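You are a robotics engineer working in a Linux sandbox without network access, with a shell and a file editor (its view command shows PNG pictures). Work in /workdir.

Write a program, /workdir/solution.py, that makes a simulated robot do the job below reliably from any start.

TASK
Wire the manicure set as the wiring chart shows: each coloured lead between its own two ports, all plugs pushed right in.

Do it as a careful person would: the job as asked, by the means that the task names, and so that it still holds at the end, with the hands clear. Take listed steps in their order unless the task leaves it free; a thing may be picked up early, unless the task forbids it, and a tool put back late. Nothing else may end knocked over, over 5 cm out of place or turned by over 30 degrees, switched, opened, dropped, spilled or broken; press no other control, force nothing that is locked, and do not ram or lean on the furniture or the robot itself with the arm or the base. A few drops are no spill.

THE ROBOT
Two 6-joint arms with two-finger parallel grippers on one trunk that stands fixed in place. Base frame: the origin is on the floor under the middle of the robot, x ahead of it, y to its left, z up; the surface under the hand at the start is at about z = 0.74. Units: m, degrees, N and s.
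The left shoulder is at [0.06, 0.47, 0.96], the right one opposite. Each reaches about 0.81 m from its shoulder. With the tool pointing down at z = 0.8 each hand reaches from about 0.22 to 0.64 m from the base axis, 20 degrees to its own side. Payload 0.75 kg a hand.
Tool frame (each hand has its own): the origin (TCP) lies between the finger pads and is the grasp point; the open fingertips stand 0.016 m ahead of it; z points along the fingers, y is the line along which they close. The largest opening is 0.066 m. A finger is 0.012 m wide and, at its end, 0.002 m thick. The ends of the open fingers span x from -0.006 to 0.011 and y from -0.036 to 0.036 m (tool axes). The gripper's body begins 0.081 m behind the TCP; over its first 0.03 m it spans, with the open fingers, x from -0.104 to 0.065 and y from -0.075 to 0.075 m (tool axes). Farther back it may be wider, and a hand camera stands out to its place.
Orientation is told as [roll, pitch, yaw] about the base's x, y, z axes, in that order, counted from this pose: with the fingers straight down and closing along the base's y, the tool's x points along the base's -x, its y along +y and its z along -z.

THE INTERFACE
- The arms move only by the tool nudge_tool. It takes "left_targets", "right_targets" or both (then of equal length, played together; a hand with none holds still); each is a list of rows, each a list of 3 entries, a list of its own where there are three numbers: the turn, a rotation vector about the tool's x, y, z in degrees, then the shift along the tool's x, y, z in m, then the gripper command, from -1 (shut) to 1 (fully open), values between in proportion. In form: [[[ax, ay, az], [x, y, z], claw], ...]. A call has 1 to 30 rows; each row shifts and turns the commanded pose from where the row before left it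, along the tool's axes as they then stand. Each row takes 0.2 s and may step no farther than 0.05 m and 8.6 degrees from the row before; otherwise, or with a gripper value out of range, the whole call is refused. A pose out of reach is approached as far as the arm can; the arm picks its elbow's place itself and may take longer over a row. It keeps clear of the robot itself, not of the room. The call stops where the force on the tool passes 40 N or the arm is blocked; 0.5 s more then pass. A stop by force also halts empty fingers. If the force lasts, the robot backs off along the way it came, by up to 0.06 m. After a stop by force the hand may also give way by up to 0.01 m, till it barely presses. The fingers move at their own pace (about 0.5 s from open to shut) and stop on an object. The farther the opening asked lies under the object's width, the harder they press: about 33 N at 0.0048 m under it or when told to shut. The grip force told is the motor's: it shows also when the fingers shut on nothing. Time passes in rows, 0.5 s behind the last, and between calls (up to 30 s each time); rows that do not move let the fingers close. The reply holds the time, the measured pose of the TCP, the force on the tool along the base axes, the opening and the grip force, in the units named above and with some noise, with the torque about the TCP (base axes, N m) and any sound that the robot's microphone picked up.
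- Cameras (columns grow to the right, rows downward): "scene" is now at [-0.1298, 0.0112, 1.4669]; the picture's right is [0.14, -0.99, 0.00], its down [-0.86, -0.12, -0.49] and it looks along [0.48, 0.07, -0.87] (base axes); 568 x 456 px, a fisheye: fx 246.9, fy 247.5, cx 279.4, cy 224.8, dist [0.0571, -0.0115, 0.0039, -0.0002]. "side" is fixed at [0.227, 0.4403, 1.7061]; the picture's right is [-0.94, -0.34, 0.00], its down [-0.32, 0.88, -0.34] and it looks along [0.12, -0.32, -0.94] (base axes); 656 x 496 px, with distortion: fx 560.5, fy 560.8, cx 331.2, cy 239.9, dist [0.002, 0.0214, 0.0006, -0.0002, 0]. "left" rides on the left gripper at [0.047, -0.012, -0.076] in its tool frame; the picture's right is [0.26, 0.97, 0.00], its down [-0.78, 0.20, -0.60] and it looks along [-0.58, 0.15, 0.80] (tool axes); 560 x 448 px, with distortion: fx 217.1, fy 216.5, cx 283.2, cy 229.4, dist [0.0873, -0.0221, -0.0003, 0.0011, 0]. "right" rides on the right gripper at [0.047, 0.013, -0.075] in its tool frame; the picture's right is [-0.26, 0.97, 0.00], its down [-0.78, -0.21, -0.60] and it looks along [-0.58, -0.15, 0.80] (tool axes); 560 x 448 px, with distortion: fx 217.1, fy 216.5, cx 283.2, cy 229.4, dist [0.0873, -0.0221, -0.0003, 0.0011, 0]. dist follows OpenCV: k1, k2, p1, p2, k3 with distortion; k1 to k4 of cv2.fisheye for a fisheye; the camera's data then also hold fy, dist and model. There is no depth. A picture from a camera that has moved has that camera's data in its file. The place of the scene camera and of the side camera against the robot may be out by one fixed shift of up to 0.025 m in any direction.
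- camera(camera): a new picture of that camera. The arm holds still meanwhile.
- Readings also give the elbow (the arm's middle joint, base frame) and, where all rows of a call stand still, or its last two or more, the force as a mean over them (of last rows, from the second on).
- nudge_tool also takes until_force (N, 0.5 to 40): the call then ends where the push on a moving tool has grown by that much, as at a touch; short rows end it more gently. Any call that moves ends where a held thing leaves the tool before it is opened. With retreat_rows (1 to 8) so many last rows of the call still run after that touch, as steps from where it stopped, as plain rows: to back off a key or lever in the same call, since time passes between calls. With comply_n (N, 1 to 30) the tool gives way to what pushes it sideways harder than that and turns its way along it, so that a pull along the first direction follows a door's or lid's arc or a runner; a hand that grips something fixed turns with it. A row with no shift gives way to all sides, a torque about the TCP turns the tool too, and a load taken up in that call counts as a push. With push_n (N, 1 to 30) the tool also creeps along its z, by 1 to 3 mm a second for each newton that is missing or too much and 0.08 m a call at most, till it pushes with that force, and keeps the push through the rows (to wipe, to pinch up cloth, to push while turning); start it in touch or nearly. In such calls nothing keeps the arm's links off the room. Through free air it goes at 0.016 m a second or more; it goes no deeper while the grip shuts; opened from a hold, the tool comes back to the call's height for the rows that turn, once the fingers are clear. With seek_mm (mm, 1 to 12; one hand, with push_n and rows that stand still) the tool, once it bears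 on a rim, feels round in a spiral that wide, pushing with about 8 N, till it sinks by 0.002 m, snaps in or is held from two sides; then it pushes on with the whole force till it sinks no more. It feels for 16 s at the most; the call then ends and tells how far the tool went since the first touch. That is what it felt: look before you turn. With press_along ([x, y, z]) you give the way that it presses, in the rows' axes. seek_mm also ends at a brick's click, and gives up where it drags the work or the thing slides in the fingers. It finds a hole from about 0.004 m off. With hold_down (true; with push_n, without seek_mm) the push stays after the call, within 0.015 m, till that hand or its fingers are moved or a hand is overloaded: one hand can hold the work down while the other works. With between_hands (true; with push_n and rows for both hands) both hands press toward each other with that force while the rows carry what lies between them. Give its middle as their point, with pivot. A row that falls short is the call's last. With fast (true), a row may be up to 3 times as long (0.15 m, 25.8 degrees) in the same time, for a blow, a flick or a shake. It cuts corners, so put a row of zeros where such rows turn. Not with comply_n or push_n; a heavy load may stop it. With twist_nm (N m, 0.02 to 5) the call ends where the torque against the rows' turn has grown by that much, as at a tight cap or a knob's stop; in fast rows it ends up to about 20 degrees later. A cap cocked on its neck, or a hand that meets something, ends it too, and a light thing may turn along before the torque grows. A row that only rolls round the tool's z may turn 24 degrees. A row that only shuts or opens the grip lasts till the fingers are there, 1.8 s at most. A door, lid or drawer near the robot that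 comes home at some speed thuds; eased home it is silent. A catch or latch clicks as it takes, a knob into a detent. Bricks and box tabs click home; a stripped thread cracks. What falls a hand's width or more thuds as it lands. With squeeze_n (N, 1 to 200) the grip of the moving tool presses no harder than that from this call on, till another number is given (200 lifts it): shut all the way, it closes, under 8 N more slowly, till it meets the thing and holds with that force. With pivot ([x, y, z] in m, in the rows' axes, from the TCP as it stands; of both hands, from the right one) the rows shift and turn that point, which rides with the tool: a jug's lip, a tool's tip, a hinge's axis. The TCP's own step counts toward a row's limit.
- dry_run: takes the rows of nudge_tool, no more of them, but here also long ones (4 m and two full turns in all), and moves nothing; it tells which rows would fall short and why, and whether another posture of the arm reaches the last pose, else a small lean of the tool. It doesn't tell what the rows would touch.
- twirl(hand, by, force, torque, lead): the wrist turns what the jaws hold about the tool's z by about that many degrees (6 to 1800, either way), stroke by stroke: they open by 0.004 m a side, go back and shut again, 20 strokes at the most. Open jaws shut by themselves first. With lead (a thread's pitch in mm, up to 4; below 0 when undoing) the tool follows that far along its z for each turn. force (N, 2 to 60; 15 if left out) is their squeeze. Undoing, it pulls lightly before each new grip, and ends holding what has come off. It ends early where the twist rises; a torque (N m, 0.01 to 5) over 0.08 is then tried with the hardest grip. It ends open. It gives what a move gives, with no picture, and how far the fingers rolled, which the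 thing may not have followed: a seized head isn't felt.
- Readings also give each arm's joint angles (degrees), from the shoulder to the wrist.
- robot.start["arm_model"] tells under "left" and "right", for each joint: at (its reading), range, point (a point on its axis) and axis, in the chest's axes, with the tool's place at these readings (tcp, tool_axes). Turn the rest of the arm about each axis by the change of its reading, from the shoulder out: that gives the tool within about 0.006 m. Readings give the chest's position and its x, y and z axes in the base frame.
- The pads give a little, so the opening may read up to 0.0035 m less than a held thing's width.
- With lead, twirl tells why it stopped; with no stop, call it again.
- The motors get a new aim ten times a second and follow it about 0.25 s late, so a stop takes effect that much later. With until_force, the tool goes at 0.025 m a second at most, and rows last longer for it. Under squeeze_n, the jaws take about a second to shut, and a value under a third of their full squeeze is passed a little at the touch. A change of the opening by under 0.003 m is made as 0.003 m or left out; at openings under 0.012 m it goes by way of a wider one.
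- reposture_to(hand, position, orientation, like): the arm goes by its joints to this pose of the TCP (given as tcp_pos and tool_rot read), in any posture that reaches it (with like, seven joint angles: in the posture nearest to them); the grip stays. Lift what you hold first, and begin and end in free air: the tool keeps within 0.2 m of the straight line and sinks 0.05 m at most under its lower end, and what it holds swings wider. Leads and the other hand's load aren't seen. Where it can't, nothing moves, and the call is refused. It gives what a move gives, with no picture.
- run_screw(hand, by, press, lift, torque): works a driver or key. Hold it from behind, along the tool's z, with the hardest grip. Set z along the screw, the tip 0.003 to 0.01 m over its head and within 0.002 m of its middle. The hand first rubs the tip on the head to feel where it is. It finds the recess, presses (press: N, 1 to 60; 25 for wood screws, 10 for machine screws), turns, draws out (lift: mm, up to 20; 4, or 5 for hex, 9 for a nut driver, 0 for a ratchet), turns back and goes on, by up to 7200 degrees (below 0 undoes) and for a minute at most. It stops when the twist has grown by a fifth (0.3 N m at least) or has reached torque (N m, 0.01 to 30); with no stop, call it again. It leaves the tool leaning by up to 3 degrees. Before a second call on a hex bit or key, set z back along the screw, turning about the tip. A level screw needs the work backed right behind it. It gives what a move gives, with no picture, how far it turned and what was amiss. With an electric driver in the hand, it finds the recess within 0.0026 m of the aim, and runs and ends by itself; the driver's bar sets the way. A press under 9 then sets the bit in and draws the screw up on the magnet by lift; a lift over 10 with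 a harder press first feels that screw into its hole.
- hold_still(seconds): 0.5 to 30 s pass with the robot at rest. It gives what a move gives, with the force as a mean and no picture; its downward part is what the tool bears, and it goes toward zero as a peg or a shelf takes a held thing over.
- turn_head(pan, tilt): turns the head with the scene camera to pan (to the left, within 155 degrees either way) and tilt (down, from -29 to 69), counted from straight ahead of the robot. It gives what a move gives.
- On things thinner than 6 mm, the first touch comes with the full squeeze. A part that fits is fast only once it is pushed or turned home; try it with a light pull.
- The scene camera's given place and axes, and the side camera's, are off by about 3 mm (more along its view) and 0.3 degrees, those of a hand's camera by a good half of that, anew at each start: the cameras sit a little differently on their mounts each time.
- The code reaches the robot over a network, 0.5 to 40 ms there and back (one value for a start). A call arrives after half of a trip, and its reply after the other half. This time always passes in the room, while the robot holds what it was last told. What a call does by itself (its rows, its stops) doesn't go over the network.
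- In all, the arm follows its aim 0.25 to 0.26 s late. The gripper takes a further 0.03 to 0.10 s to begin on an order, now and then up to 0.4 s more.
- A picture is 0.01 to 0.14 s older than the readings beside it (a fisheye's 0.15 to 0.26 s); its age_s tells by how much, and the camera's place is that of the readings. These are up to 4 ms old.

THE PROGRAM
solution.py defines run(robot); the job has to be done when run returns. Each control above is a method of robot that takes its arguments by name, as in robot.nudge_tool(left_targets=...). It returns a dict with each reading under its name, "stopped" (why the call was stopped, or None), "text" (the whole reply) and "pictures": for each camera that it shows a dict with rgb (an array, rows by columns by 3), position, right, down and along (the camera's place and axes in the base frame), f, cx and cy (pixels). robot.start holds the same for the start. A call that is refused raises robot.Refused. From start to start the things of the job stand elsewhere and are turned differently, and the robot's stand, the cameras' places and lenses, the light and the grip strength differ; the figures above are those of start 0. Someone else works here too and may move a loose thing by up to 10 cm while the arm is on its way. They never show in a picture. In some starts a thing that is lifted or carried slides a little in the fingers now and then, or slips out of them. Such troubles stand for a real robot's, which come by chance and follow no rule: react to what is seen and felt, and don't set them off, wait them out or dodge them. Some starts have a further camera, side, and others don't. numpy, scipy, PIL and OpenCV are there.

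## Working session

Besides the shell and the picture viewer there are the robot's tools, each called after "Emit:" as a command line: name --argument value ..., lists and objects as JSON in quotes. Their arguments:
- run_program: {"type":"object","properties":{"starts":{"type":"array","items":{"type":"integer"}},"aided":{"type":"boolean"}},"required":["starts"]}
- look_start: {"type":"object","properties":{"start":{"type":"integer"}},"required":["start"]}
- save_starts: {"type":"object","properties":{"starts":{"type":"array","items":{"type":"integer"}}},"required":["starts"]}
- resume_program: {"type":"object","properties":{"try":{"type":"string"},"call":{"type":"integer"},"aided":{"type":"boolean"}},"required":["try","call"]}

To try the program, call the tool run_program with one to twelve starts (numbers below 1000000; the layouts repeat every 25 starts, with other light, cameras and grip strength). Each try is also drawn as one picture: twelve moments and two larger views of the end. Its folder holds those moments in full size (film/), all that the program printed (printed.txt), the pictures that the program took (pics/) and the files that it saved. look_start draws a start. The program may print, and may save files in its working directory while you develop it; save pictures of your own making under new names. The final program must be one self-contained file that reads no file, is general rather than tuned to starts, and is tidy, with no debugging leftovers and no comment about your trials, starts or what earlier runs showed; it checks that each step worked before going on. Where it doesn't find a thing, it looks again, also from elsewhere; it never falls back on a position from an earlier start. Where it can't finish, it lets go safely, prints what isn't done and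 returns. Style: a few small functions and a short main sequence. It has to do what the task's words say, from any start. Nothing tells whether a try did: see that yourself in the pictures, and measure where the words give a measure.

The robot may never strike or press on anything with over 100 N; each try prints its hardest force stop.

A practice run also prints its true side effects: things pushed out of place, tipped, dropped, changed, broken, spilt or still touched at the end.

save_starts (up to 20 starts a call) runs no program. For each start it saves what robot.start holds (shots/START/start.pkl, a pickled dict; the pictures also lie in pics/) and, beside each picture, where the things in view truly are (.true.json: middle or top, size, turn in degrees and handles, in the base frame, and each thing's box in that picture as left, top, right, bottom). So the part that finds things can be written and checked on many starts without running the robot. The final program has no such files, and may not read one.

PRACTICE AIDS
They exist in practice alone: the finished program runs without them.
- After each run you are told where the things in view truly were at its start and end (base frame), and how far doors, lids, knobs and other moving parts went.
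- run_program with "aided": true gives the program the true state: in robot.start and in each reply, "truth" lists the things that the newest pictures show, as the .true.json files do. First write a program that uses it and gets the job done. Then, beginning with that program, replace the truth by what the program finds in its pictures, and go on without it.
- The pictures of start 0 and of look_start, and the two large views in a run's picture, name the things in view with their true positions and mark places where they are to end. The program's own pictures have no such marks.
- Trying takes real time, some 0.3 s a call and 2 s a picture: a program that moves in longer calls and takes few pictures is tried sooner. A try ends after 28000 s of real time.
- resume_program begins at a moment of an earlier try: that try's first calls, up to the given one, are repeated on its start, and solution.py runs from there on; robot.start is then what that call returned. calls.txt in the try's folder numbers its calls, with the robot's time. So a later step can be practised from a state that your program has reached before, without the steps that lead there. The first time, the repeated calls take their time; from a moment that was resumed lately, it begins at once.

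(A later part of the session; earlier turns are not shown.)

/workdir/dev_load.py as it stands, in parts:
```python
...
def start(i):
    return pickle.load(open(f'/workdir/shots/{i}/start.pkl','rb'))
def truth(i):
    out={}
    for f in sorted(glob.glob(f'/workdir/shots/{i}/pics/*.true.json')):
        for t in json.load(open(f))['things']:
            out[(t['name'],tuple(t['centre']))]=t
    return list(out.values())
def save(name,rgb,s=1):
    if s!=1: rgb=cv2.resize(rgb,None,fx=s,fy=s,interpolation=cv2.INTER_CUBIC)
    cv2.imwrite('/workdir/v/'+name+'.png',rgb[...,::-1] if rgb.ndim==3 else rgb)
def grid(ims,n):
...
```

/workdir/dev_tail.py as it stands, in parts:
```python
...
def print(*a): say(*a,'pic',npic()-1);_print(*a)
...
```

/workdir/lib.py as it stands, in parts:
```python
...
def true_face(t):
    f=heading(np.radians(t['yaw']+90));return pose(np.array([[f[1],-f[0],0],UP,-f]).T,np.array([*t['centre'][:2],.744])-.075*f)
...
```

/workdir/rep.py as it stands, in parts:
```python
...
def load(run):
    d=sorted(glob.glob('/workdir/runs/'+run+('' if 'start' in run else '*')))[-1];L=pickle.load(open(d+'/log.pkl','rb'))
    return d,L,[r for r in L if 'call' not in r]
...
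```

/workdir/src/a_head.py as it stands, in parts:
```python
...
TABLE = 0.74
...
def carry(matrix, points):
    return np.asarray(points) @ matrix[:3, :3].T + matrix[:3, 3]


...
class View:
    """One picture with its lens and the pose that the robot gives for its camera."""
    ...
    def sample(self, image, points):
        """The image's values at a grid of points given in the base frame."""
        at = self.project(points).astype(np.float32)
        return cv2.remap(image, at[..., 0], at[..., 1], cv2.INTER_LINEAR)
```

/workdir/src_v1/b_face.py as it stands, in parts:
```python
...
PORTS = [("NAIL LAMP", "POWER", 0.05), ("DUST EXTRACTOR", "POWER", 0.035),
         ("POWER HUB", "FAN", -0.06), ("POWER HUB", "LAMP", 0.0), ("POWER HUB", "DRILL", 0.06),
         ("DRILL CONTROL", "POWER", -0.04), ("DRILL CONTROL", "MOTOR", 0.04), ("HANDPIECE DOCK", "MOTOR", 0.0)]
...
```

```bash
cd /workdir && cat src/f_trim.py src/g_take.py src/h_plug_in.py src/i_main.py
```

```text
# ---------------------------------------------------------------- learning how the joints are misread

# Where the hand stands before a face (to the right, up, out) and how it is held (yaw, tilt, roll), for the left arm.
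SURVEY = [((0.0, 0.11, 0.11), (0, 15, 0)), ((-0.05, 0.09, 0.09), (-20, 15, 0)), ((0.0, 0.08, 0.07), (0, 20, -25)),
          ((0.05, 0.09, 0.1), (20, 15, 0)), ((0.0, 0.09, 0.16), (0, 32, 0))]
# How far off the joints, the arm's place and the face's heading are likely to be.
TRIM_SPREAD = np.r_[np.radians([0.6, 0.6, 0.7, 4, 4, 4]), 0.03, 0.03, 0.007, 0.06]


def trim(arm, sightings, rough):
    """Sets the arm's bias and shift so that its sightings of a face agree with the overview. Gives the face."""
    def misfits(x):
        face = moved(rough, [0, 0, 0, 0, x[9], 0])
        steps = [step_between(face, shifted(arm.forward(joints + x[:6])[0], x[6:9] - arm.shift) @ seen) for joints, seen in sightings]
        return np.r_[(steps / np.repeat([0.001, 0.01], 3)).ravel(), x / TRIM_SPREAD]

    x = least_squares(misfits, np.zeros(10), loss="soft_l1", x_scale=0.01).x
    arm.bias, arm.shift = x[:6], x[6:9]
    arm.read(arm.reply)
    return moved(rough, [0, 0, 0, 0, x[9], 0])


def calibrate(arm, faces, name):
    """Looks at one face from several sides. Tells whether it was made out often enough."""
    face, sightings = faces[name], []
    for place, angles in SURVEY:
        yaw, tilt, roll = np.radians(angles) * [arm.sign, 1, arm.sign]
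        hand = pose(tool_axes(yaw_of(-face[:3, 2]) + yaw, tilt, roll), carry(face, np.multiply(place, [arm.sign, 1, 1])))
        if strain(arm, hand, faces, 0.8) > 4:
            continue
        arm.go(hand, pace=0.04)
        view = arm.look()
        hide_leads(view)
        for reach, twist in ((0.03, 0.05), (0.07, 0.25)):
            found, match, area = find_face(view, name, face, reach, twist)
            if match > 0.8 and area > 0.001:
                sightings.append((arm.joints - arm.bias, np.linalg.inv(arm.pose) @ found))
                face = trim(arm, sightings, faces[name])
                break
    return len(sightings) > 2


# ---------------------------------------------------------------- taking a plug and laying it down

CARRY_HEIGHT = 0.055


def park(arm):
    rest = pose(TOOL_DOWN, [0.28, 0.5 * arm.sign, 0.93])
    if distance(arm.pose, rest) > 0.03:
        arm.claw = OPEN
        arm.go(shifted(arm.pose, max(0.86 - arm.pose[2, 3], 0) * UP), rest, pace=0.04)


def hover(arm, faces, plug, tilt, height):
    """The hand's pose at a height over a lying plug, drawn back so that the joints keep their way as it comes down."""
    cost, roll = roll_at_table(arm, faces, plug, tilt)
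    if cost > 40:
        raise Trouble("the plug is out of reach")
    back = UP - 0.25 * unit((plug[:3, 3] - arm.points[1]) * [1, 1, 0]) - 0.15 * plug[:3, 0]
    return shifted(hand_for(plug, roll, planned_grip(tilt)), height * back)


def scan_table(arms, faces, port):
    """Pictures of the table on both sides of a port, from the hands."""
    views, (name, _, place) = [], port
    for aside in (-0.24, -0.08, 0.08, 0.24):
        spot = socket(faces[name], place + aside, 0.16)
        arm = arms[0] if spot[1, 3] > 0 else arms[1]
        hand = shifted(hand_for(spot, 0, planned_grip(0)), 0.13 * UP)
        if strain(arm, hand, faces, 0.8) < 4:
            arm.go(hand, pace=0.04)
            views.append(arm.look())
            park(arm)
    return views


def sight_plug(arm, faces, colour, guess, reach):
    """The lying plug nearest to a guess, as the hand's camera sees it."""
    view = arm.look()
    found = [plug for score, plug in lying_plugs(view, colour, guess[:3, 3], (reach, reach)) if score > 0.5]
    for rough in sorted(found, key=lambda plug: distance(plug, guess)):
        rough[2, 3] = TABLE + PLUG_RADIUS
        plug, share = fit_plug(view, colour, rough, [0.01, 0.01, 0.002, 0.01, 0.04, 0.15])
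        if share > 0.35 and in_front(plug, faces):
            return plug
    raise Trouble(f"there is no {colour} plug under the hand")


def see_grip(arm, view, colour):
    """Measures where the held plug sits in the tool's axes."""
    def behind_finger(points):
        return (points[:, 0] > -0.006) & (points[:, 1] * arm.sign < -0.003)

    starts = [moved(arm.pose @ arm.held, [slide, 0, 0, 0, 0, 0]) for slide in (0, -0.006, 0.006)]
    fits = [fit_plug(view, colour, start, [0.004, 0.002, 0.003, 0.01, 0.12, 0.02], behind_finger) for start in starts]
    plug, share = max(fits[1:] + [(fits[0][0], fits[0][1] + 0.03)], key=lambda fit: fit[1])
    if share < 0.25 or not arm.holds_plug():
        raise Trouble(f"the {colour} plug is not in the fingers")
    arm.held = np.linalg.inv(arm.pose) @ plug


def close_on(arm, colour, tilt):
    arm.grip(SHUT)
    arm.held = shifted(planned_grip(tilt), [0, arm.held[1, 3], 0])
    if not arm.holds_plug():
        raise Trouble(f"the fingers did not close on the {colour} plug")


def take(arm, faces, colour, plug, tilt):
    """Picks up the plug that the hand is over."""
    arm.claw = AJAR
    arm.go(hover(arm, faces, plug, tilt, 0.055))
    arm.creep(hover(arm, faces, plug, tilt, 0.03))
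    plug = sight_plug(arm, faces, colour, plug, 0.02)
    arm.creep(hover(arm, faces, plug, tilt, 0.014))
    arm.go(shifted(hover(arm, faces, plug, tilt, 0), -0.0015 * UP), pace=0.006)
    arm.origin = arm.pose
    close_on(arm, colour, tilt)
    arm.go(shifted(arm.pose, CARRY_HEIGHT * UP - 0.02 * plug[:3, 0]))
    see_grip(arm, arm.look(), colour)


def let_go(arm):
    arm.grip(AJAR)
    arm.go(shifted(arm.pose, 0.03 * UP - 0.04 * arm.pose[:3, 2] + 0.01 * arm.pose[:3, 0]))


def lay_down(arm, hand):
    arm.go(shifted(hand, CARRY_HEIGHT * UP), shifted(hand, 0.015 * UP))
    arm.go(shifted(hand, -0.002 * UP), pace=0.006)
    let_go(arm)


def stand_down(arm):
    """Puts back what the hand holds, and clears the table."""
    if arm.holds_plug() and arm.origin is not None and distance(arm.pose, arm.origin) > 0.01:
        arm.go(shifted(arm.pose, -0.03 * (arm.pose @ arm.held)[:3, 0] * [1, 1, 0]))
        lay_down(arm, arm.origin)
    elif arm.claw == SHUT:
        let_go(arm)
    park(arm)


# ---------------------------------------------------------------- plugging in

SEATED = PIN_LENGTH - 0.002
# How far a face may seem to move from one look to the next, while it stands and while it is pushed.
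STANDING = [0.0007, 0.0007, 0.0007, 0.004, 0.004, 0.004]
SLIDING = [0.001, 0.0003, 0.004, 0.002, 0.01, 0.002]


def inspect(arm, faces, port, colour, tilt):
    """Looks at a port from above and sets its face right. Gives how deep a plug's pin is in it, or None."""
    name, _, place = port
    roll = roll_at_port(arm, faces, port, planned_grip(tilt))[1]
    arm.claw = OPEN
    for gap, height, twist in ((0.05, 0.07, 0.05), (0.09, 0.1, 0.15)):
        arm.go(shifted(hand_for(socket(faces[name], place, gap), roll, planned_grip(tilt)), height * UP), pace=0.04)
        view = arm.look()
        hide_leads(view)
        face, match, area = find_face(view, name, faces[name], gap, twist)
        if match > 0.75 and area > 0.0008:
            faces[name] = face
            fits = [fit_plug(view, colour, socket(face, place, gap), [0.004, 0.0004, 0.0004, 0.01, 0.03, 0.03]) for gap in (-0.01, -0.003)]
            plug, share = max(fits, key=lambda fit: fit[1])
            return -pin_offset(face, place, plug)[2] if share > 0.3 else None
    raise Trouble(f"the {name.lower()} is not where it seemed to be")


class Insertion:
    """Guides a held plug into a port by the hand's camera.

    A picture gives the line of sight to the pin well, and its distance poorly; scale sets that right at a touch.
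    """

    def __init__(self, arm, faces, port, colour):
        self.arm, self.faces, self.colour, (self.name, _, self.place) = arm, faces, colour, port
        self.scale = 1.0
        cost, self.roll = roll_at_port(arm, faces, port, arm.held)
        along, _, up = carry(np.linalg.inv(arm.held), PAD)
        if cost > 40 or not -0.012 < along < 0.004 or abs(up) > 0.007:
            raise Trouble(f"the {colour} plug sits badly in the fingers")

    def grip(self):
        return shifted(self.arm.held, (self.scale - 1) * (carry(self.arm.held, [PIN_TIP, 0, 0]) - self.arm.eye))

    def hand(self, gap):
        return hand_for(socket(self.faces[self.name], self.place, gap), self.roll, self.grip())

    def offset(self):
        return pin_offset(self.faces[self.name], self.place, self.arm.pose @ self.grip())

    def rescale(self, axes):
        """Moves the pin along its line of sight till it is nearest to the port in these axes of the face."""
        eye = carry(np.linalg.inv(self.faces[self.name]) @ self.arm.pose, self.arm.eye) - [self.place, PORT_HEIGHT, 0]
        sight = (self.offset() - eye)[axes] / self.scale
        self.scale = -eye[axes] @ sight / (sight @ sight)

    def look(self, prior, spread, reach):
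        """Measures the plug in the fingers and the face afresh. Tells whether the face was made out."""
        view = self.arm.look()
        see_grip(self.arm, view, self.colour)
        hide_leads(view)
        corners = [(x, y * r, z * r) for x, r in ((0, 0.007), (BODY_END, 0.007), (PIN_TIP, 0.003)) for y in (-1, 1) for z in (-1, 1)]
        cv2.fillConvexPoly(view.free, cv2.convexHull(np.int32(view.project(carry(self.arm.pose @ self.arm.held, corners)))), 0)
        face, _, match, _ = align_face(view, self.name, self.faces[self.name], prior, np.diag(1 / np.square(spread)))
        if match < 0.7:
            face, match, _ = find_face(view, self.name, self.faces[self.name], reach, 0.0)
            match -= 0.1
        if match > 0.7:
            self.faces[self.name] = face
        return match > 0.7

    def line_up(self, gaps):
        """Brings the pin up to the port. Tells whether it stands true."""
        self.arm.go(self.hand(gaps[0] + 0.014))
        anchor, seen = self.faces[self.name], False
        for gap in gaps:
            if gap < 0.015 and not seen:
                raise Trouble(f"the {self.name.lower()} is not where it was")
            self.arm.creep(self.hand(gap))
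            seen |= self.look(anchor, STANDING, np.clip(gap / 2, 0.005, 0.02))
            anchor = anchor if distance(anchor, self.faces[self.name]) < 0.005 else self.faces[self.name]
        return np.linalg.norm(self.offset()[:2]) < 0.002

    def push(self, loads):
        """Presses along the port's axis with each load in turn. Tells whether the plug snapped in."""
        arm, snapped = self.arm, False
        for load in loads:
            joints = arm.solve(self.hand(self.offset()[2] - 0.0015), arm.joints)[0]
            torques = arm.forward(joints)[1][:3].T @ -self.faces[self.name][:3, 2] * load
            arm.send([joints + self.lag + torques / STIFFNESS])
            if snapped:
                break
            snapped = "snap" in str(arm.reply.get("heard"))
        self.look(self.faces[self.name], SLIDING, 0.015)
        return snapped

    def push_home(self):
        """Pushes on, also while the unit slides back to the rail. Tells whether the plug is home."""
        for loads in [(9, 12, 15, 18, 21)] + [(18, 21, 24)] * 6:
            self.rescale([0, 1])
            before = self.arm.pose
            if np.linalg.norm(self.offset()[:2]) > 0.002 or self.offset()[2] > -0.001:
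                return False
            snapped = self.push(loads)
            self.rescale([0, 1])
            if snapped or (distance(before, self.arm.pose) < 0.002 and loads[0] > 9):
                return snapped or -self.offset()[2] > SEATED
        return False

    def run(self):
        self.arm.go(shifted(self.hand(0.075), 0.02 * UP))
        for attempt in range(6):
            if self.line_up((0.05, 0.035, 0.022, 0.013, 0.007, 0.003)[2 * bool(attempt):]):
                self.lag = self.arm.lag()
                self.push((0, 2, 4, 6))
                if self.push_home():
                    return
                self.rescale([2])
                self.scale = np.clip(self.scale, 0.94, 1.05)
        raise Trouble(f"the {self.colour} plug would not go in")


def push_further(arm, faces, port, colour, tilt, depth):
    """Takes hold of a plug that is part way in its port, and pushes it home."""
    name, _, place = port
    grasp = hand_for(socket(faces[name], place, -depth), roll_at_port(arm, faces, port, planned_grip(tilt))[1], planned_grip(tilt))
    back = -grasp[:3, 2] + 0.4 * faces[name][:3, 2]
    arm.claw, arm.origin = AJAR, None
    arm.go(shifted(grasp, 0.05 * back))
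    for gap in (0.03, 0.015, 0):
        arm.creep(shifted(grasp, gap * back))
    close_on(arm, colour, tilt)
    insertion = Insertion(arm, faces, port, colour)
    insertion.look(faces[name], STANDING, 0.01)
    insertion.lag = arm.lag()
    insertion.push_home()


# ---------------------------------------------------------------- the job

# From the middle outwards, so that a leaning hand has no plugged port under it.
ORDER = [3, 2, 1, 0, 4, 5, 7, 6]
ROUNDS, ATTEMPTS = 3, 3


def prepare(robot, arms):
    """Reads the chart and calibrates both arms. Gives the lead's colour for each port."""
    wiring, faces = next((wiring, faces) for view, faces in overviews(robot) for wiring in [read_chart(view, faces)] if wiring)
    for arm, names in zip(arms, (("DUST EXTRACTOR", "POWER HUB"), ("DRILL CONTROL", "POWER HUB"))):
        if not any(calibrate(arm, faces, name) for name in names):
            raise Trouble(f"the {arm.side} hand's camera cannot make out the units")
        park(arm)
    return wiring


def make_way(arms, arm):
    for other in arms:
        if other is not arm:
            park(other)


def fetch(arms, view, faces, port, colour, plug, to_port):
    """Gets a lying plug into a hand that can plug it in, if need be by way of a better spot. Gives that (arm, tilt)."""
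    for _ in range(5):
        taker, plugger = route(arms, faces, to_port, plug)
        arm, tilt = taker
        make_way(arms, arm)
        arm.claw = OPEN
        arm.go(hover(arm, faces, plug, tilt, 0.09), pace=0.04)
        guess, plug = plug, sight_plug(arm, faces, colour, plug, 0.08)
        if distance(guess, plug) > 0.035 or guess[:3, 0] @ plug[:3, 0] < 0.9:
            continue
        take(arm, faces, colour, plug, tilt)
        if taker == plugger:
            return plugger
        plug = free_spot(view, faces, port, (taker, plugger))
        lay_down(arm, hand_for(plug, roll_at_table(arm, faces, plug, tilt)[1], arm.held))
    raise Trouble(f"the {colour} plug could not be fetched")


def wire_port(robot, arms, wiring, index, done, attempt):
    """Sees to it that one port has its plug, right in."""
    port, colour = PORTS[index], wiring[index]
    partner = next(other for other, lead in enumerate(wiring) if lead == colour and other != index)
    view, faces = next(overviews(robot))
    views = [view] if attempt < ATTEMPTS - 1 else scan_table(arms, faces, port)
    plugs = loose_plugs(views, faces, colour, 1 if partner in done else 2)
    plug = plugs[0 if index < partner else -1] if plugs else None
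    to_port = ways_to_port(arms, faces, port)
    arm, tilt = route(arms, faces, to_port, plug)[1] if plugs else easiest(to_port, "port")
    depth = inspect(arm, faces, port, colour, tilt)
    if depth is None:
        if not plugs:
            raise Trouble(f"there is no loose {colour} plug in sight")
        arm, tilt = fetch(arms, view, faces, port, colour, plug, to_port)
        Insertion(arm, faces, port, colour).run()
    elif depth < SEATED:
        push_further(arm, faces, port, colour, tilt, depth)
    else:
        return
    let_go(arm)
    if (inspect(arm, faces, port, colour, tilt) or 0) < SEATED:
        raise Trouble(f"the {colour} plug is not right in")


def wired_ports(robot, arms, wiring):
    """Looks at every port. Gives those that have their plug right in."""
    faces, wired = next(overviews(robot))[1], set()
    for index, port in enumerate(PORTS):
        arm, tilt = easiest(ways_to_port(arms, faces, port), "port")
        make_way(arms, arm)
        if (inspect(arm, faces, port, wiring[index], tilt) or 0) >= SEATED:
            wired.add(index)
    return wired


def tried(step, robot, arms, *arguments):
    """Runs a step and clears the table after it. Gives (True, its result), or (False, None) after trouble."""
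    try:
        return True, step(robot, arms, *arguments)
    except (Trouble, robot.Refused) as trouble:
        print("Trouble:", trouble)
        return False, None
    finally:
        for arm in arms:
            stand_down(arm)


def run(robot):
    arms, done = [Arm(robot, "left"), Arm(robot, "right")], set()
    for arm in arms:
        park(arm)
    ready, wiring = tried(prepare, robot, arms)
    for _ in range(ROUNDS if ready else 0):
        for index in ORDER:
            if index not in done and any(tried(wire_port, robot, arms, wiring, index, done, attempt)[0] for attempt in range(ATTEMPTS)):
                done.add(index)
        checked, wired = tried(wired_ports, robot, arms, wiring)
        done = wired if checked else done
        if len(done) == len(PORTS):
            print("All plugs are in.")
            return
    print("Not wired:", ", ".join(f"{name} {label}" for index, (name, label, _) in enumerate(PORTS) if index not in done))
```

```bash
cd /workdir && cat dev_tail.py dev_head.py mk.sh brief.py show.py rep.py dev_load.py lib.py; ls runs | tail -8; ls shots/0 shots/0/pics
```

```text
# ---- development harness
import time,traceback
SPY=None;LOG=[]
def say(*a): LOG.append(' '.join(('[%s]'%' '.join('%.1f'%y for y in x)) if isinstance(x,np.ndarray) else str(x) for x in a))
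def tplug(colour,near):
    ts=[t for t in SPY.truth if t['name']==colour+' plug']
    return min(ts,key=lambda t:np.linalg.norm(t['centre']-near)) if ts else None
def wrap(name,after,owner=None):
    f=getattr(owner,name) if owner else globals()[name]
    def g(*a,**k):
        if name in('sight_plug','inspect','look','take','calibrate','scan_table'):SPY.tag=name
        r=f(*a,**k)
        try:after(r,*a,**k)
        except Exception as e: say('devfail',name,repr(e))
        return r
    setattr(owner,name,g) if owner else globals().__setitem__(name,g)
def npic():return sum('call' not in r for r in SPY.log)
LAST={'share':[]}
def note(**k):
    [r for r in SPY.log if 'call' not in r][-1].update(k)
wrap('fit_plug',lambda r,*a:LAST['share'].append(r[1]))
def sh():
    s=max(LAST['share'] or [0]);LAST['share']=[];return 's%.2f'%s
wrap('align_face',lambda r,*a:LAST.update(match=r[2],area=r[3]*1e4))
wrap('read_chart',lambda r,*a:say('chart',r))
wrap('calibrate',lambda r,arm,*a:say('cal',arm.side,r,np.degrees(arm.bias),arm.shift*1e3))
def d_sight(r,arm,faces,c,guess,reach):
    t=tplug(c,r[:3,3]);say(' sight',npic()-1,arm.side[0],r[:3,3]*1e3,'yaw %.0f pitch %.0f'%(np.degrees(yaw_of(r[:3,0])),np.degrees(r[2,0])),'moved',(r-guess)[:3,3]*1e3,sh());note(plug=r,colour=c)
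wrap('sight_plug',d_sight)
def d_take(r,arm,faces,c,plug,tilt):
    d=step_between(planned_grip(tilt),arm.held);say(' took',npic()-1,arm.side,'tilt %.0f'%np.degrees(tilt),arm.opening,d[:3]*1e3,np.degrees(d[4:]),sh());note(held=arm.held,colour=c)
wrap('take',d_take)
def d_inspect(r,arm,faces,port,c,tilt):
    say(' inspect',npic()-1,arm.side[0],port[0][:5],'m%.2f a%.0f'%(LAST['match'],LAST['area']),'depth',r and round(r*1e3,1),sh());note(face=faces[port[0]],port=port,colour=c)
wrap('inspect',d_inspect)
def d_look(r,s,*a):
    t=tplug(s.colour,s.arm.pose[:3,3]);u=SPY.known.get(s.name.lower());true=t and u and pin_offset(true_face(u),s.place,true_plug(t))*1e3
    F=np.linalg.norm(s.arm.reply[s.arm.side+'_contact_force'])
    say('  look',npic()-1,s.offset()*1e3,*(('true',true,t['tilt']) if t and u else ()),sh(),'m%.2f a%.0f'%(LAST['match'],LAST['area']),'g',s.arm.held[:3,3]*1e3,'%.0f'%np.degrees(np.arcsin(s.arm.held[2,0])),'k%.3f F%.0f'%(s.scale,F),'r%.0f e%.0f w%.0f'%(np.degrees(s.roll),*np.degrees(s.arm.joints[[2,4]])))
    note(face=s.faces[s.name],held=s.arm.held,colour=s.colour,port=(s.name,'',s.place),true=true)
wrap('look',d_look,Insertion)
wrap('push',lambda r,s,*a:say('  push',a[0],r),Insertion)
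wrap('push_home',lambda r,s,*a:say('  home',r,s.offset()*1e3,'k%.3f'%s.scale),Insertion)
wrap('line_up',lambda r,s,*a:say('  lined',r),Insertion)
wrap('lay_down',lambda r,arm,hand:say(' laid',arm.side,hand[:3,3]*1e3))
_lk=Arm.look
def _look(arm):
    v=_lk(arm);note(bias=arm.bias,shift=arm.shift,held0=arm.held);return v
Arm.look=_look
_wp=wire_port
def wire_port(robot,arms,wiring,index,done,attempt):
    say('PORT',index,wiring[index],'attempt',attempt,'call',len(SPY.log),'pic',npic());return _wp(robot,arms,wiring,index,done,attempt)
_print=print
def print(*a): say(*a,'pic',npic()-1);_print(*a)
_run=run
def run(robot):
    global SPY
    SPY=Spy(robot);t0=time.process_time()
    try:_run(SPY)
    except Exception: say(traceback.format_exc());_print(traceback.format_exc()[-600:])
    finally:
        SPY.dump();open('dev.txt','w').write('\n'.join(LOG)+'\n');_print('cpu %.0f'%(time.process_time()-t0),'tries',sum(l.startswith('PORT') for l in LOG))

import pickle
np.set_printoptions(precision=1,suppress=True,linewidth=190)
def true_plug(t):
    a=np.radians(t['yaw']+90);R=Rotation.from_euler('ZY',[a,-np.radians(t['tilt']-90)]).as_matrix()
    return pose(R,np.array(t['centre']))
def true_face(t):
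    f=heading(np.radians(t['yaw']+90));return pose(np.array([[f[1],-f[0],0],UP,-f]).T,np.array([*t['centre'][:2],.744])-.075*f)
class Spy:
    def __init__(s,r): s.r=r;s.start=r.start;s.Refused=r.Refused;s.log=[];s.last=r.start;s.tag='';s.truth=r.start.get('truth') or [];s.known={t['name']:t for t in s.truth}
    def __getattr__(s,n):
        def f(**k):
            x=getattr(s.r,n)(**k)
            if n=='camera': s.log.append(dict(s.last,pictures=x['pictures'],truth=x.get('truth'),tag=s.tag));s.truth=x.get('truth') or [];s.known.update({t['name']:t for t in s.truth})
            else:
                s.last=x;s.log.append(dict(x,call=(n,k)))
                ls=[l[:70] for l in x['text'].split('\n') if ':' not in l or not l.startswith(('t:','left','right','chest','head ','stops so'))]
                if ls: say('   !',len(s.log),ls)
            return x
        return f
    def dump(s): pickle.dump(s.log,open('log.pkl','wb'))
cat src/*.py dev_head.py dev_tail.py > solution.py; python -c "import solution"
import sys,re,glob
# compact log: keeps the last look of each line-up and the looks after pushes
for d in sys.argv[1:]:
    L=open(glob.glob('/workdir/runs/'+d)[0]+'/dev.txt').read().split('\n');print('==',d)
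    for i,l in enumerate(L):
        if l.startswith('  look') and L[i+1].startswith('  look'): continue
        if l.startswith('  lined True') or (l.startswith(' sight') and not L[i+1].startswith((' took','Trouble','   !'))): continue
        if l.startswith('  push'): continue
        print(re.sub(r"\(\w+ hand\): the force on the tool.*","F",l))
import sys
from dev_load import *
d=sorted(glob.glob('runs/*'))[-1] if len(sys.argv)<2 or sys.argv[1]=='-' else glob.glob('runs/'+sys.argv[1]+'*')[0]
L=pickle.load(open(d+'/log.pkl','rb'))
ims=[np.ascontiguousarray(p['rgb'][::-1,::-1]) if c in('left','right') else p['rgb'].copy() for r in L for c,p in r['pictures'].items()]
for k,i in enumerate(ims): cv2.putText(i,str(k),(5,25),0,.8,(255,255,0),2)
print(d,len(ims))
sel=eval(sys.argv[2]) if len(sys.argv)>2 else range(min(12,len(ims)))
save('g1',grid([ims[k] for k in sel],3))
from lib import *
import sys
def load(run):
    d=sorted(glob.glob('/workdir/runs/'+run+('' if 'start' in run else '*')))[-1];L=pickle.load(open(d+'/log.pkl','rb'))
    return d,L,[r for r in L if 'call' not in r]
def hand(d,r):
    class R: start=start(int(d.split('start')[-1])%25)
    side=list(r['pictures'])[0];A=Arm(R,side);A.bias=r.get('bias',A.bias);A.shift=r.get('shift',A.shift);A.held=r.get('held0',A.held);A.read(r);return A,A.mask(View(r['pictures'][side]))
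import pickle, json, numpy as np, cv2, glob, os
def start(i):
    return pickle.load(open(f'/workdir/shots/{i}/start.pkl','rb'))
def truth(i):
    out={}
    for f in sorted(glob.glob(f'/workdir/shots/{i}/pics/*.true.json')):
        for t in json.load(open(f))['things']:
            out[(t['name'],tuple(t['centre']))]=t
    return list(out.values())
def save(name,rgb,s=1):
    if s!=1: rgb=cv2.resize(rgb,None,fx=s,fy=s,interpolation=cv2.INTER_CUBIC)
    cv2.imwrite('/workdir/v/'+name+'.png',rgb[...,::-1] if rgb.ndim==3 else rgb)
def grid(ims,n):
    h=max(i.shape[0] for i in ims); w=max(i.shape[1] for i in ims)
    rows=(len(ims)+n-1)//n
    G=np.zeros((rows*h,n*w,3),np.uint8)
    for k,i in enumerate(ims):
        if i.ndim==2: i=np.dstack([i]*3)
        G[k//n*h:k//n*h+i.shape[0],k%n*w:k%n*w+i.shape[1]]=i
    return G
import glob
exec(''.join(open(f).read() for f in sorted(glob.glob('/workdir/src/*.py'))))
np.set_printoptions(precision=2,suppress=True,linewidth=170)
from dev_load import *
def true_plug(t):
    a=np.radians(t['yaw']+90);R=Rotation.from_euler('ZY',[a,-np.radians(t['tilt']-90)]).as_matrix()
    return pose(R,np.array(t['centre']))
def true_face(t):
    f=heading(np.radians(t['yaw']+90));return pose(np.array([[f[1],-f[0],0],UP,-f]).T,np.array([*t['centre'][:2],.744])-.075*f)
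def draw_plug(view,plug,colour,box=None,s=5):
    pts,n=plug_outline(view,plug);pl=view.project(carry(plug,pts));o,c=colour_edges(view,colour,pl,n,2)
    c0=view.project(plug[:3,3]).astype(int)-[40,55]
    M=np.array([[-s,0,s*(c0[0]+80)],[0,-s,s*(c0[1]+100)]],float)
    im=cv2.warpAffine(view.rgb,M,(80*s,100*s),flags=cv2.INTER_CUBIC);im=np.uint8(255*(im/255.)**.7)
    f=lambda p:tuple(np.int32(np.round(M[:,:2]@p+M[:,2])))
    for p,nn,oo,cc in zip(pl,n,o,c):
        cv2.circle(im,f(p),1,(255,255,255),-1)
        if cc: cv2.circle(im,f(p+nn*oo),1,(255,0,255),-1)
    cv2.circle(im,f(view.project(carry(plug,[PIN_TIP,0,0]))),2,(0,255,255),-1)
    return im
016_start13
016_start2
016_start9
017_start9
018_start0
018_start9
019_start0
019_start9
shots/0:
pics
start.pkl

shots/0/pics:
000_left.json
000_left.png
000_left.true.json
000_right.json
000_right.png
000_right.true.json
000_scene.json
000_scene.png
000_scene.true.json
000_side.json
000_side.png
000_side.true.json
```

```bash
cd /workdir && cat > t20.py <<'E'
from lib import *
import sys
ims=[]
for i in eval(sys.argv[1]):
    s=start(i);P=s['pictures'];v=View(P['side'] if 'side' in P else P['scene'])
    x,y=np.mgrid[0.62:0.22:-0.0015,0.72:-0.42:-0.0015]
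    im=v.sample(v.rgb,np.dstack([x,y,0*x+TABLE+.005])).copy()
    cv2.putText(im,str(i)+(' side' if 'side' in P else ''),(5,25),0,.8,(255,255,0),2);ims.append(im)
save('g1',grid(ims,2))
E
python t20.py "range(0,12)"
```

```text
(no output)
```

View /workdir/v/g1.png

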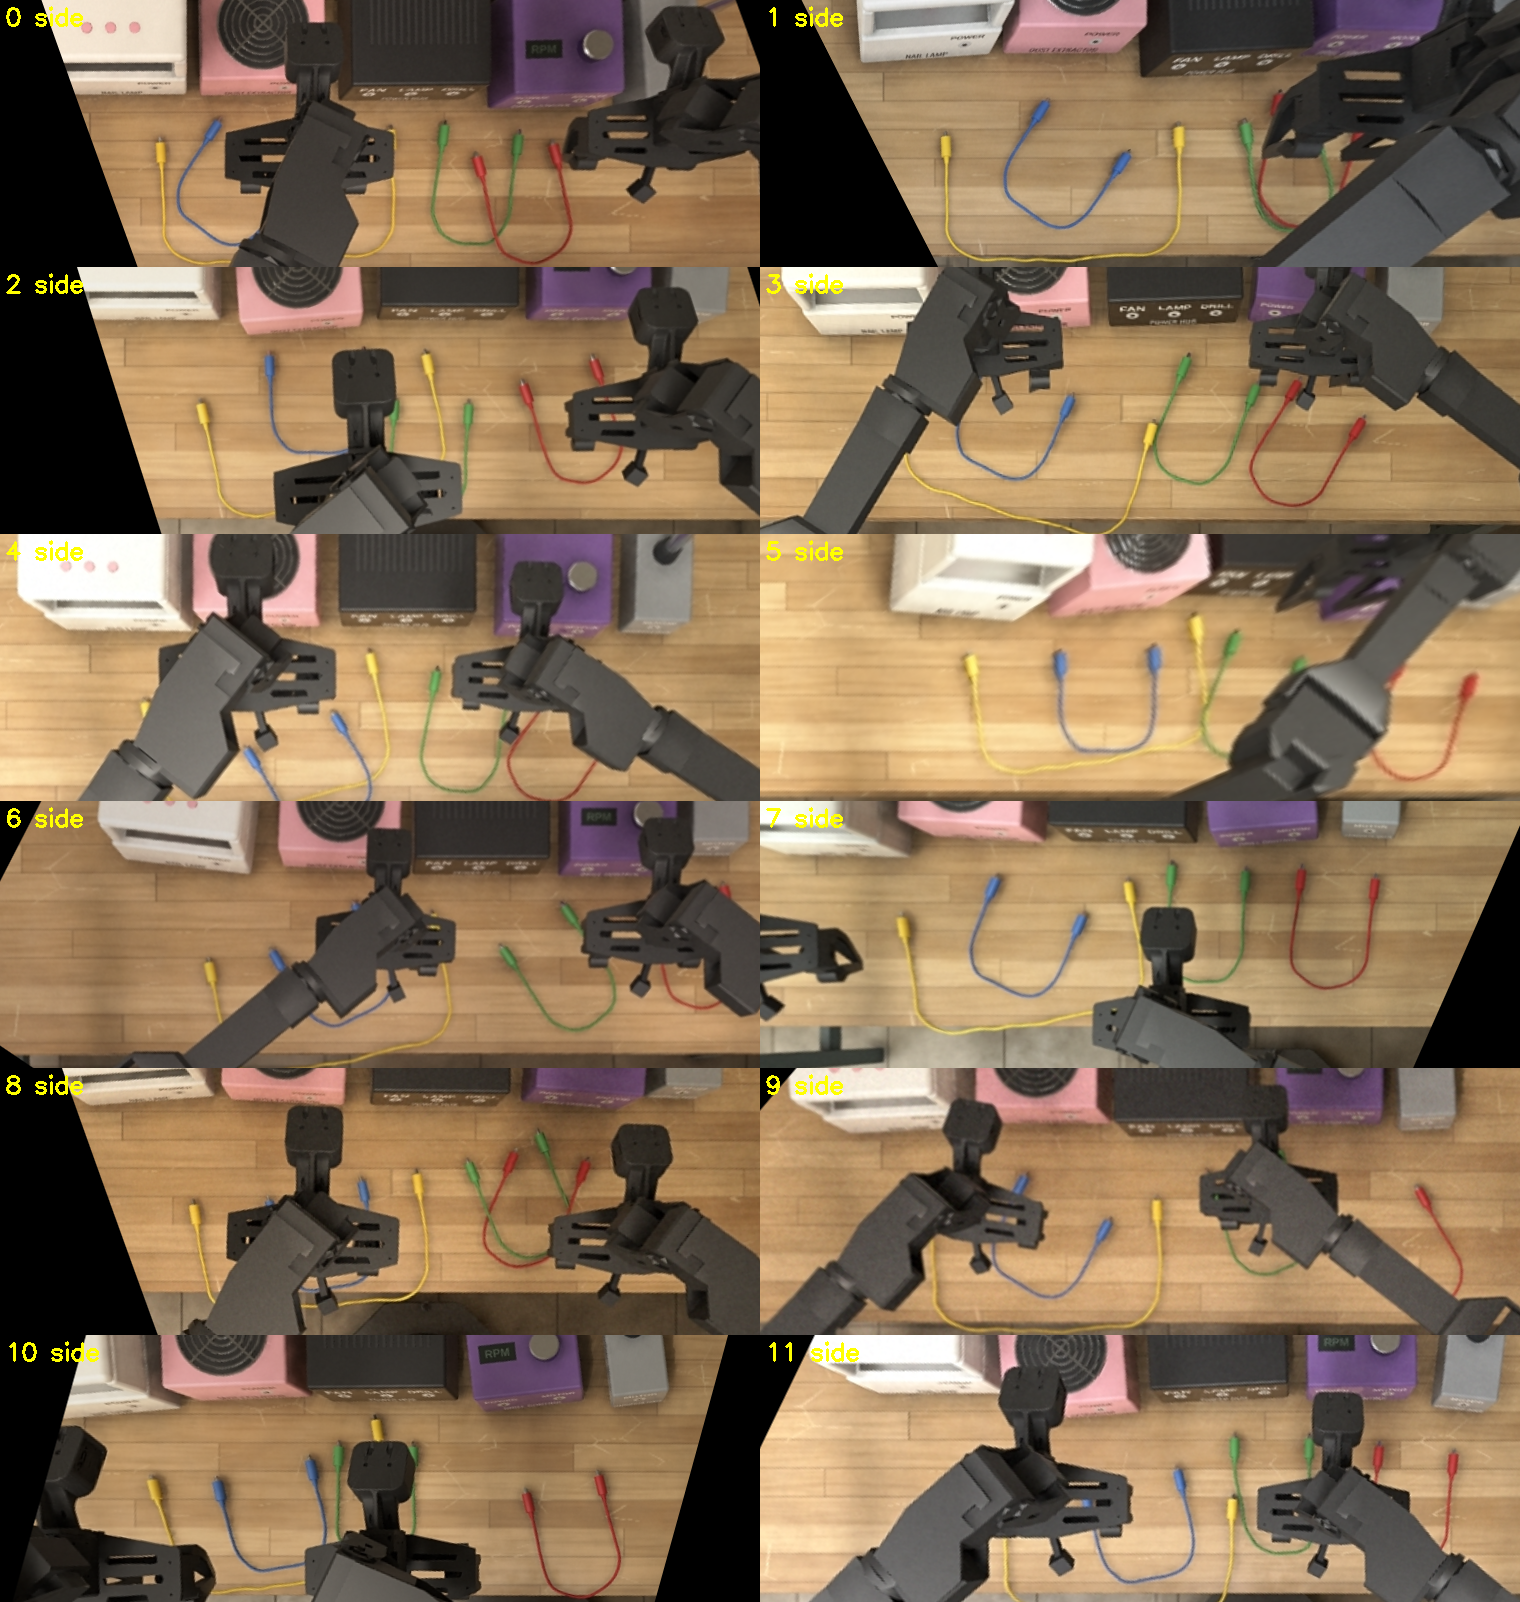

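```bash
cd /workdir && cat > top.py <<'E'
from rep import *
ims=[]
for run in sys.argv[1:]:
    d,L,P=load(run)
    for k,r in enumerate(P):
        if 'scene' in r['pictures']:
            v=View(r['pictures']['scene']);x,y=np.mgrid[0.64:0.2:-0.0018,0.72:-0.42:-0.0018]
            im=v.sample(v.rgb,np.dstack([x,y,0*x+TABLE+.005])).copy();cv2.putText(im,run[-8:]+' %d'%k,(5,235),0,.6,(255,255,0),2);ims.append(im)
save('g1',grid(ims,3))
E
python top.py 019_start0 019_start9
python - <<'E'
from lib import *
for i in range(25):
    T=truth(i);U={t['name']:t for t in T}
    try: ports=[carry(true_face(U[n.lower()]),[p,0,0]) for n,l,p in PORTS[3:]]
    except KeyError as e: print(i,'missing',e);continue
    x0=np.mean([p[0] for p in ports])
    f=lambda c:' '.join('(%d,%d)'%(100*(x0-t['centre'][0]),100*t['centre'][1]) for t in sorted([t for t in T if t['name']==c+' plug'],key=lambda t:-t['centre'][1]))
    print(i,'x%.2f'%x0,'ports',[int(100*p[1]) for p in ports],'y',f('yellow'),'g',f('green'),'r',f('red'))
E
```

```text
0 x0.46 ports [12, 6, -3, -11, -23] y (6,47) (5,13) g (4,6) (6,-4) r (9,0) (7,-10)
1 x0.51 ports [6, 0, -9, -17, -27] y (11,44) (10,10) g (9,0) (6,-9) r (5,-3) (11,-15)
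2 x0.53 ports [6, 0, -9, -17, -27] y (13,41) (6,8) g (13,13) (13,2) r (10,-6) (7,-16)
3 x0.52 ports [10, 4, -3, -11, -22] y (6,46) (15,14) g (6,9) (10,-1) r (9,-7) (14,-16)
4 x0.47 ports [11, 5, -5, -13, -23] y (12,49) (4,16) g (7,7) (9,-3) r (8,-10) (14,-19)
5 missing 'handpiece dock'
6 x0.50 ports [0, -5, -14, -22, -32] y (14,40) (7,7) g (12,-3) (6,-12) r (6,-25) (3,-36)
7 missing 'handpiece dock'
8 x0.56 ports [7, 1, -9, -17, -28] y (16,42) (11,9) g (10,1) (5,-9) r (8,-4) (10,-15)
9 x0.52 ports [7, 1, -9, -17, -27] y (13,45) (12,12) g (8,4) (4,-6) r (15,-17) (10,-27)
10 missing 'handpiece dock'
11 x0.52 ports [1, -4, -13, -21, -32] y (14,33) (15,0) g (6,0) (7,-10) r (8,-21) (9,-31)
12 x0.58 ports [16, 10, 0, -8, -19] y (8,56) (6,22) g (15,12) (11,2) r (6,7) (8,-3)
13 missing 'power hub'
14 missing 'handpiece dock'
15 missing 'handpiece dock'
16 missing 'handpiece dock'
17 x0.57 ports [11, 5, -4, -12, -22] y (9,45) (18,13) g (12,4) (6,-4) r (16,-8) (17,-18)
18 x0.47 ports [1, -4, -14, -22, -33] y (4,37) (6,3) g (11,8) (7,-1) r (2,-19) (9,-28)
19 x0.51 ports [2, -3, -14, -22, -33] y (13,25) (16,-7) g (12,-2) (7,-12) r (12,-19) (13,-30)
20 missing 'handpiece dock'
21 missing 'handpiece dock'
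22 missing 'handpiece dock'
23 missing 'handpiece dock'
24 x0.53 ports [11, 5, -3, -11, -21] y (12,44) (7,11) g (11,4) (10,-6) r (11,-14) (5,-23)
```

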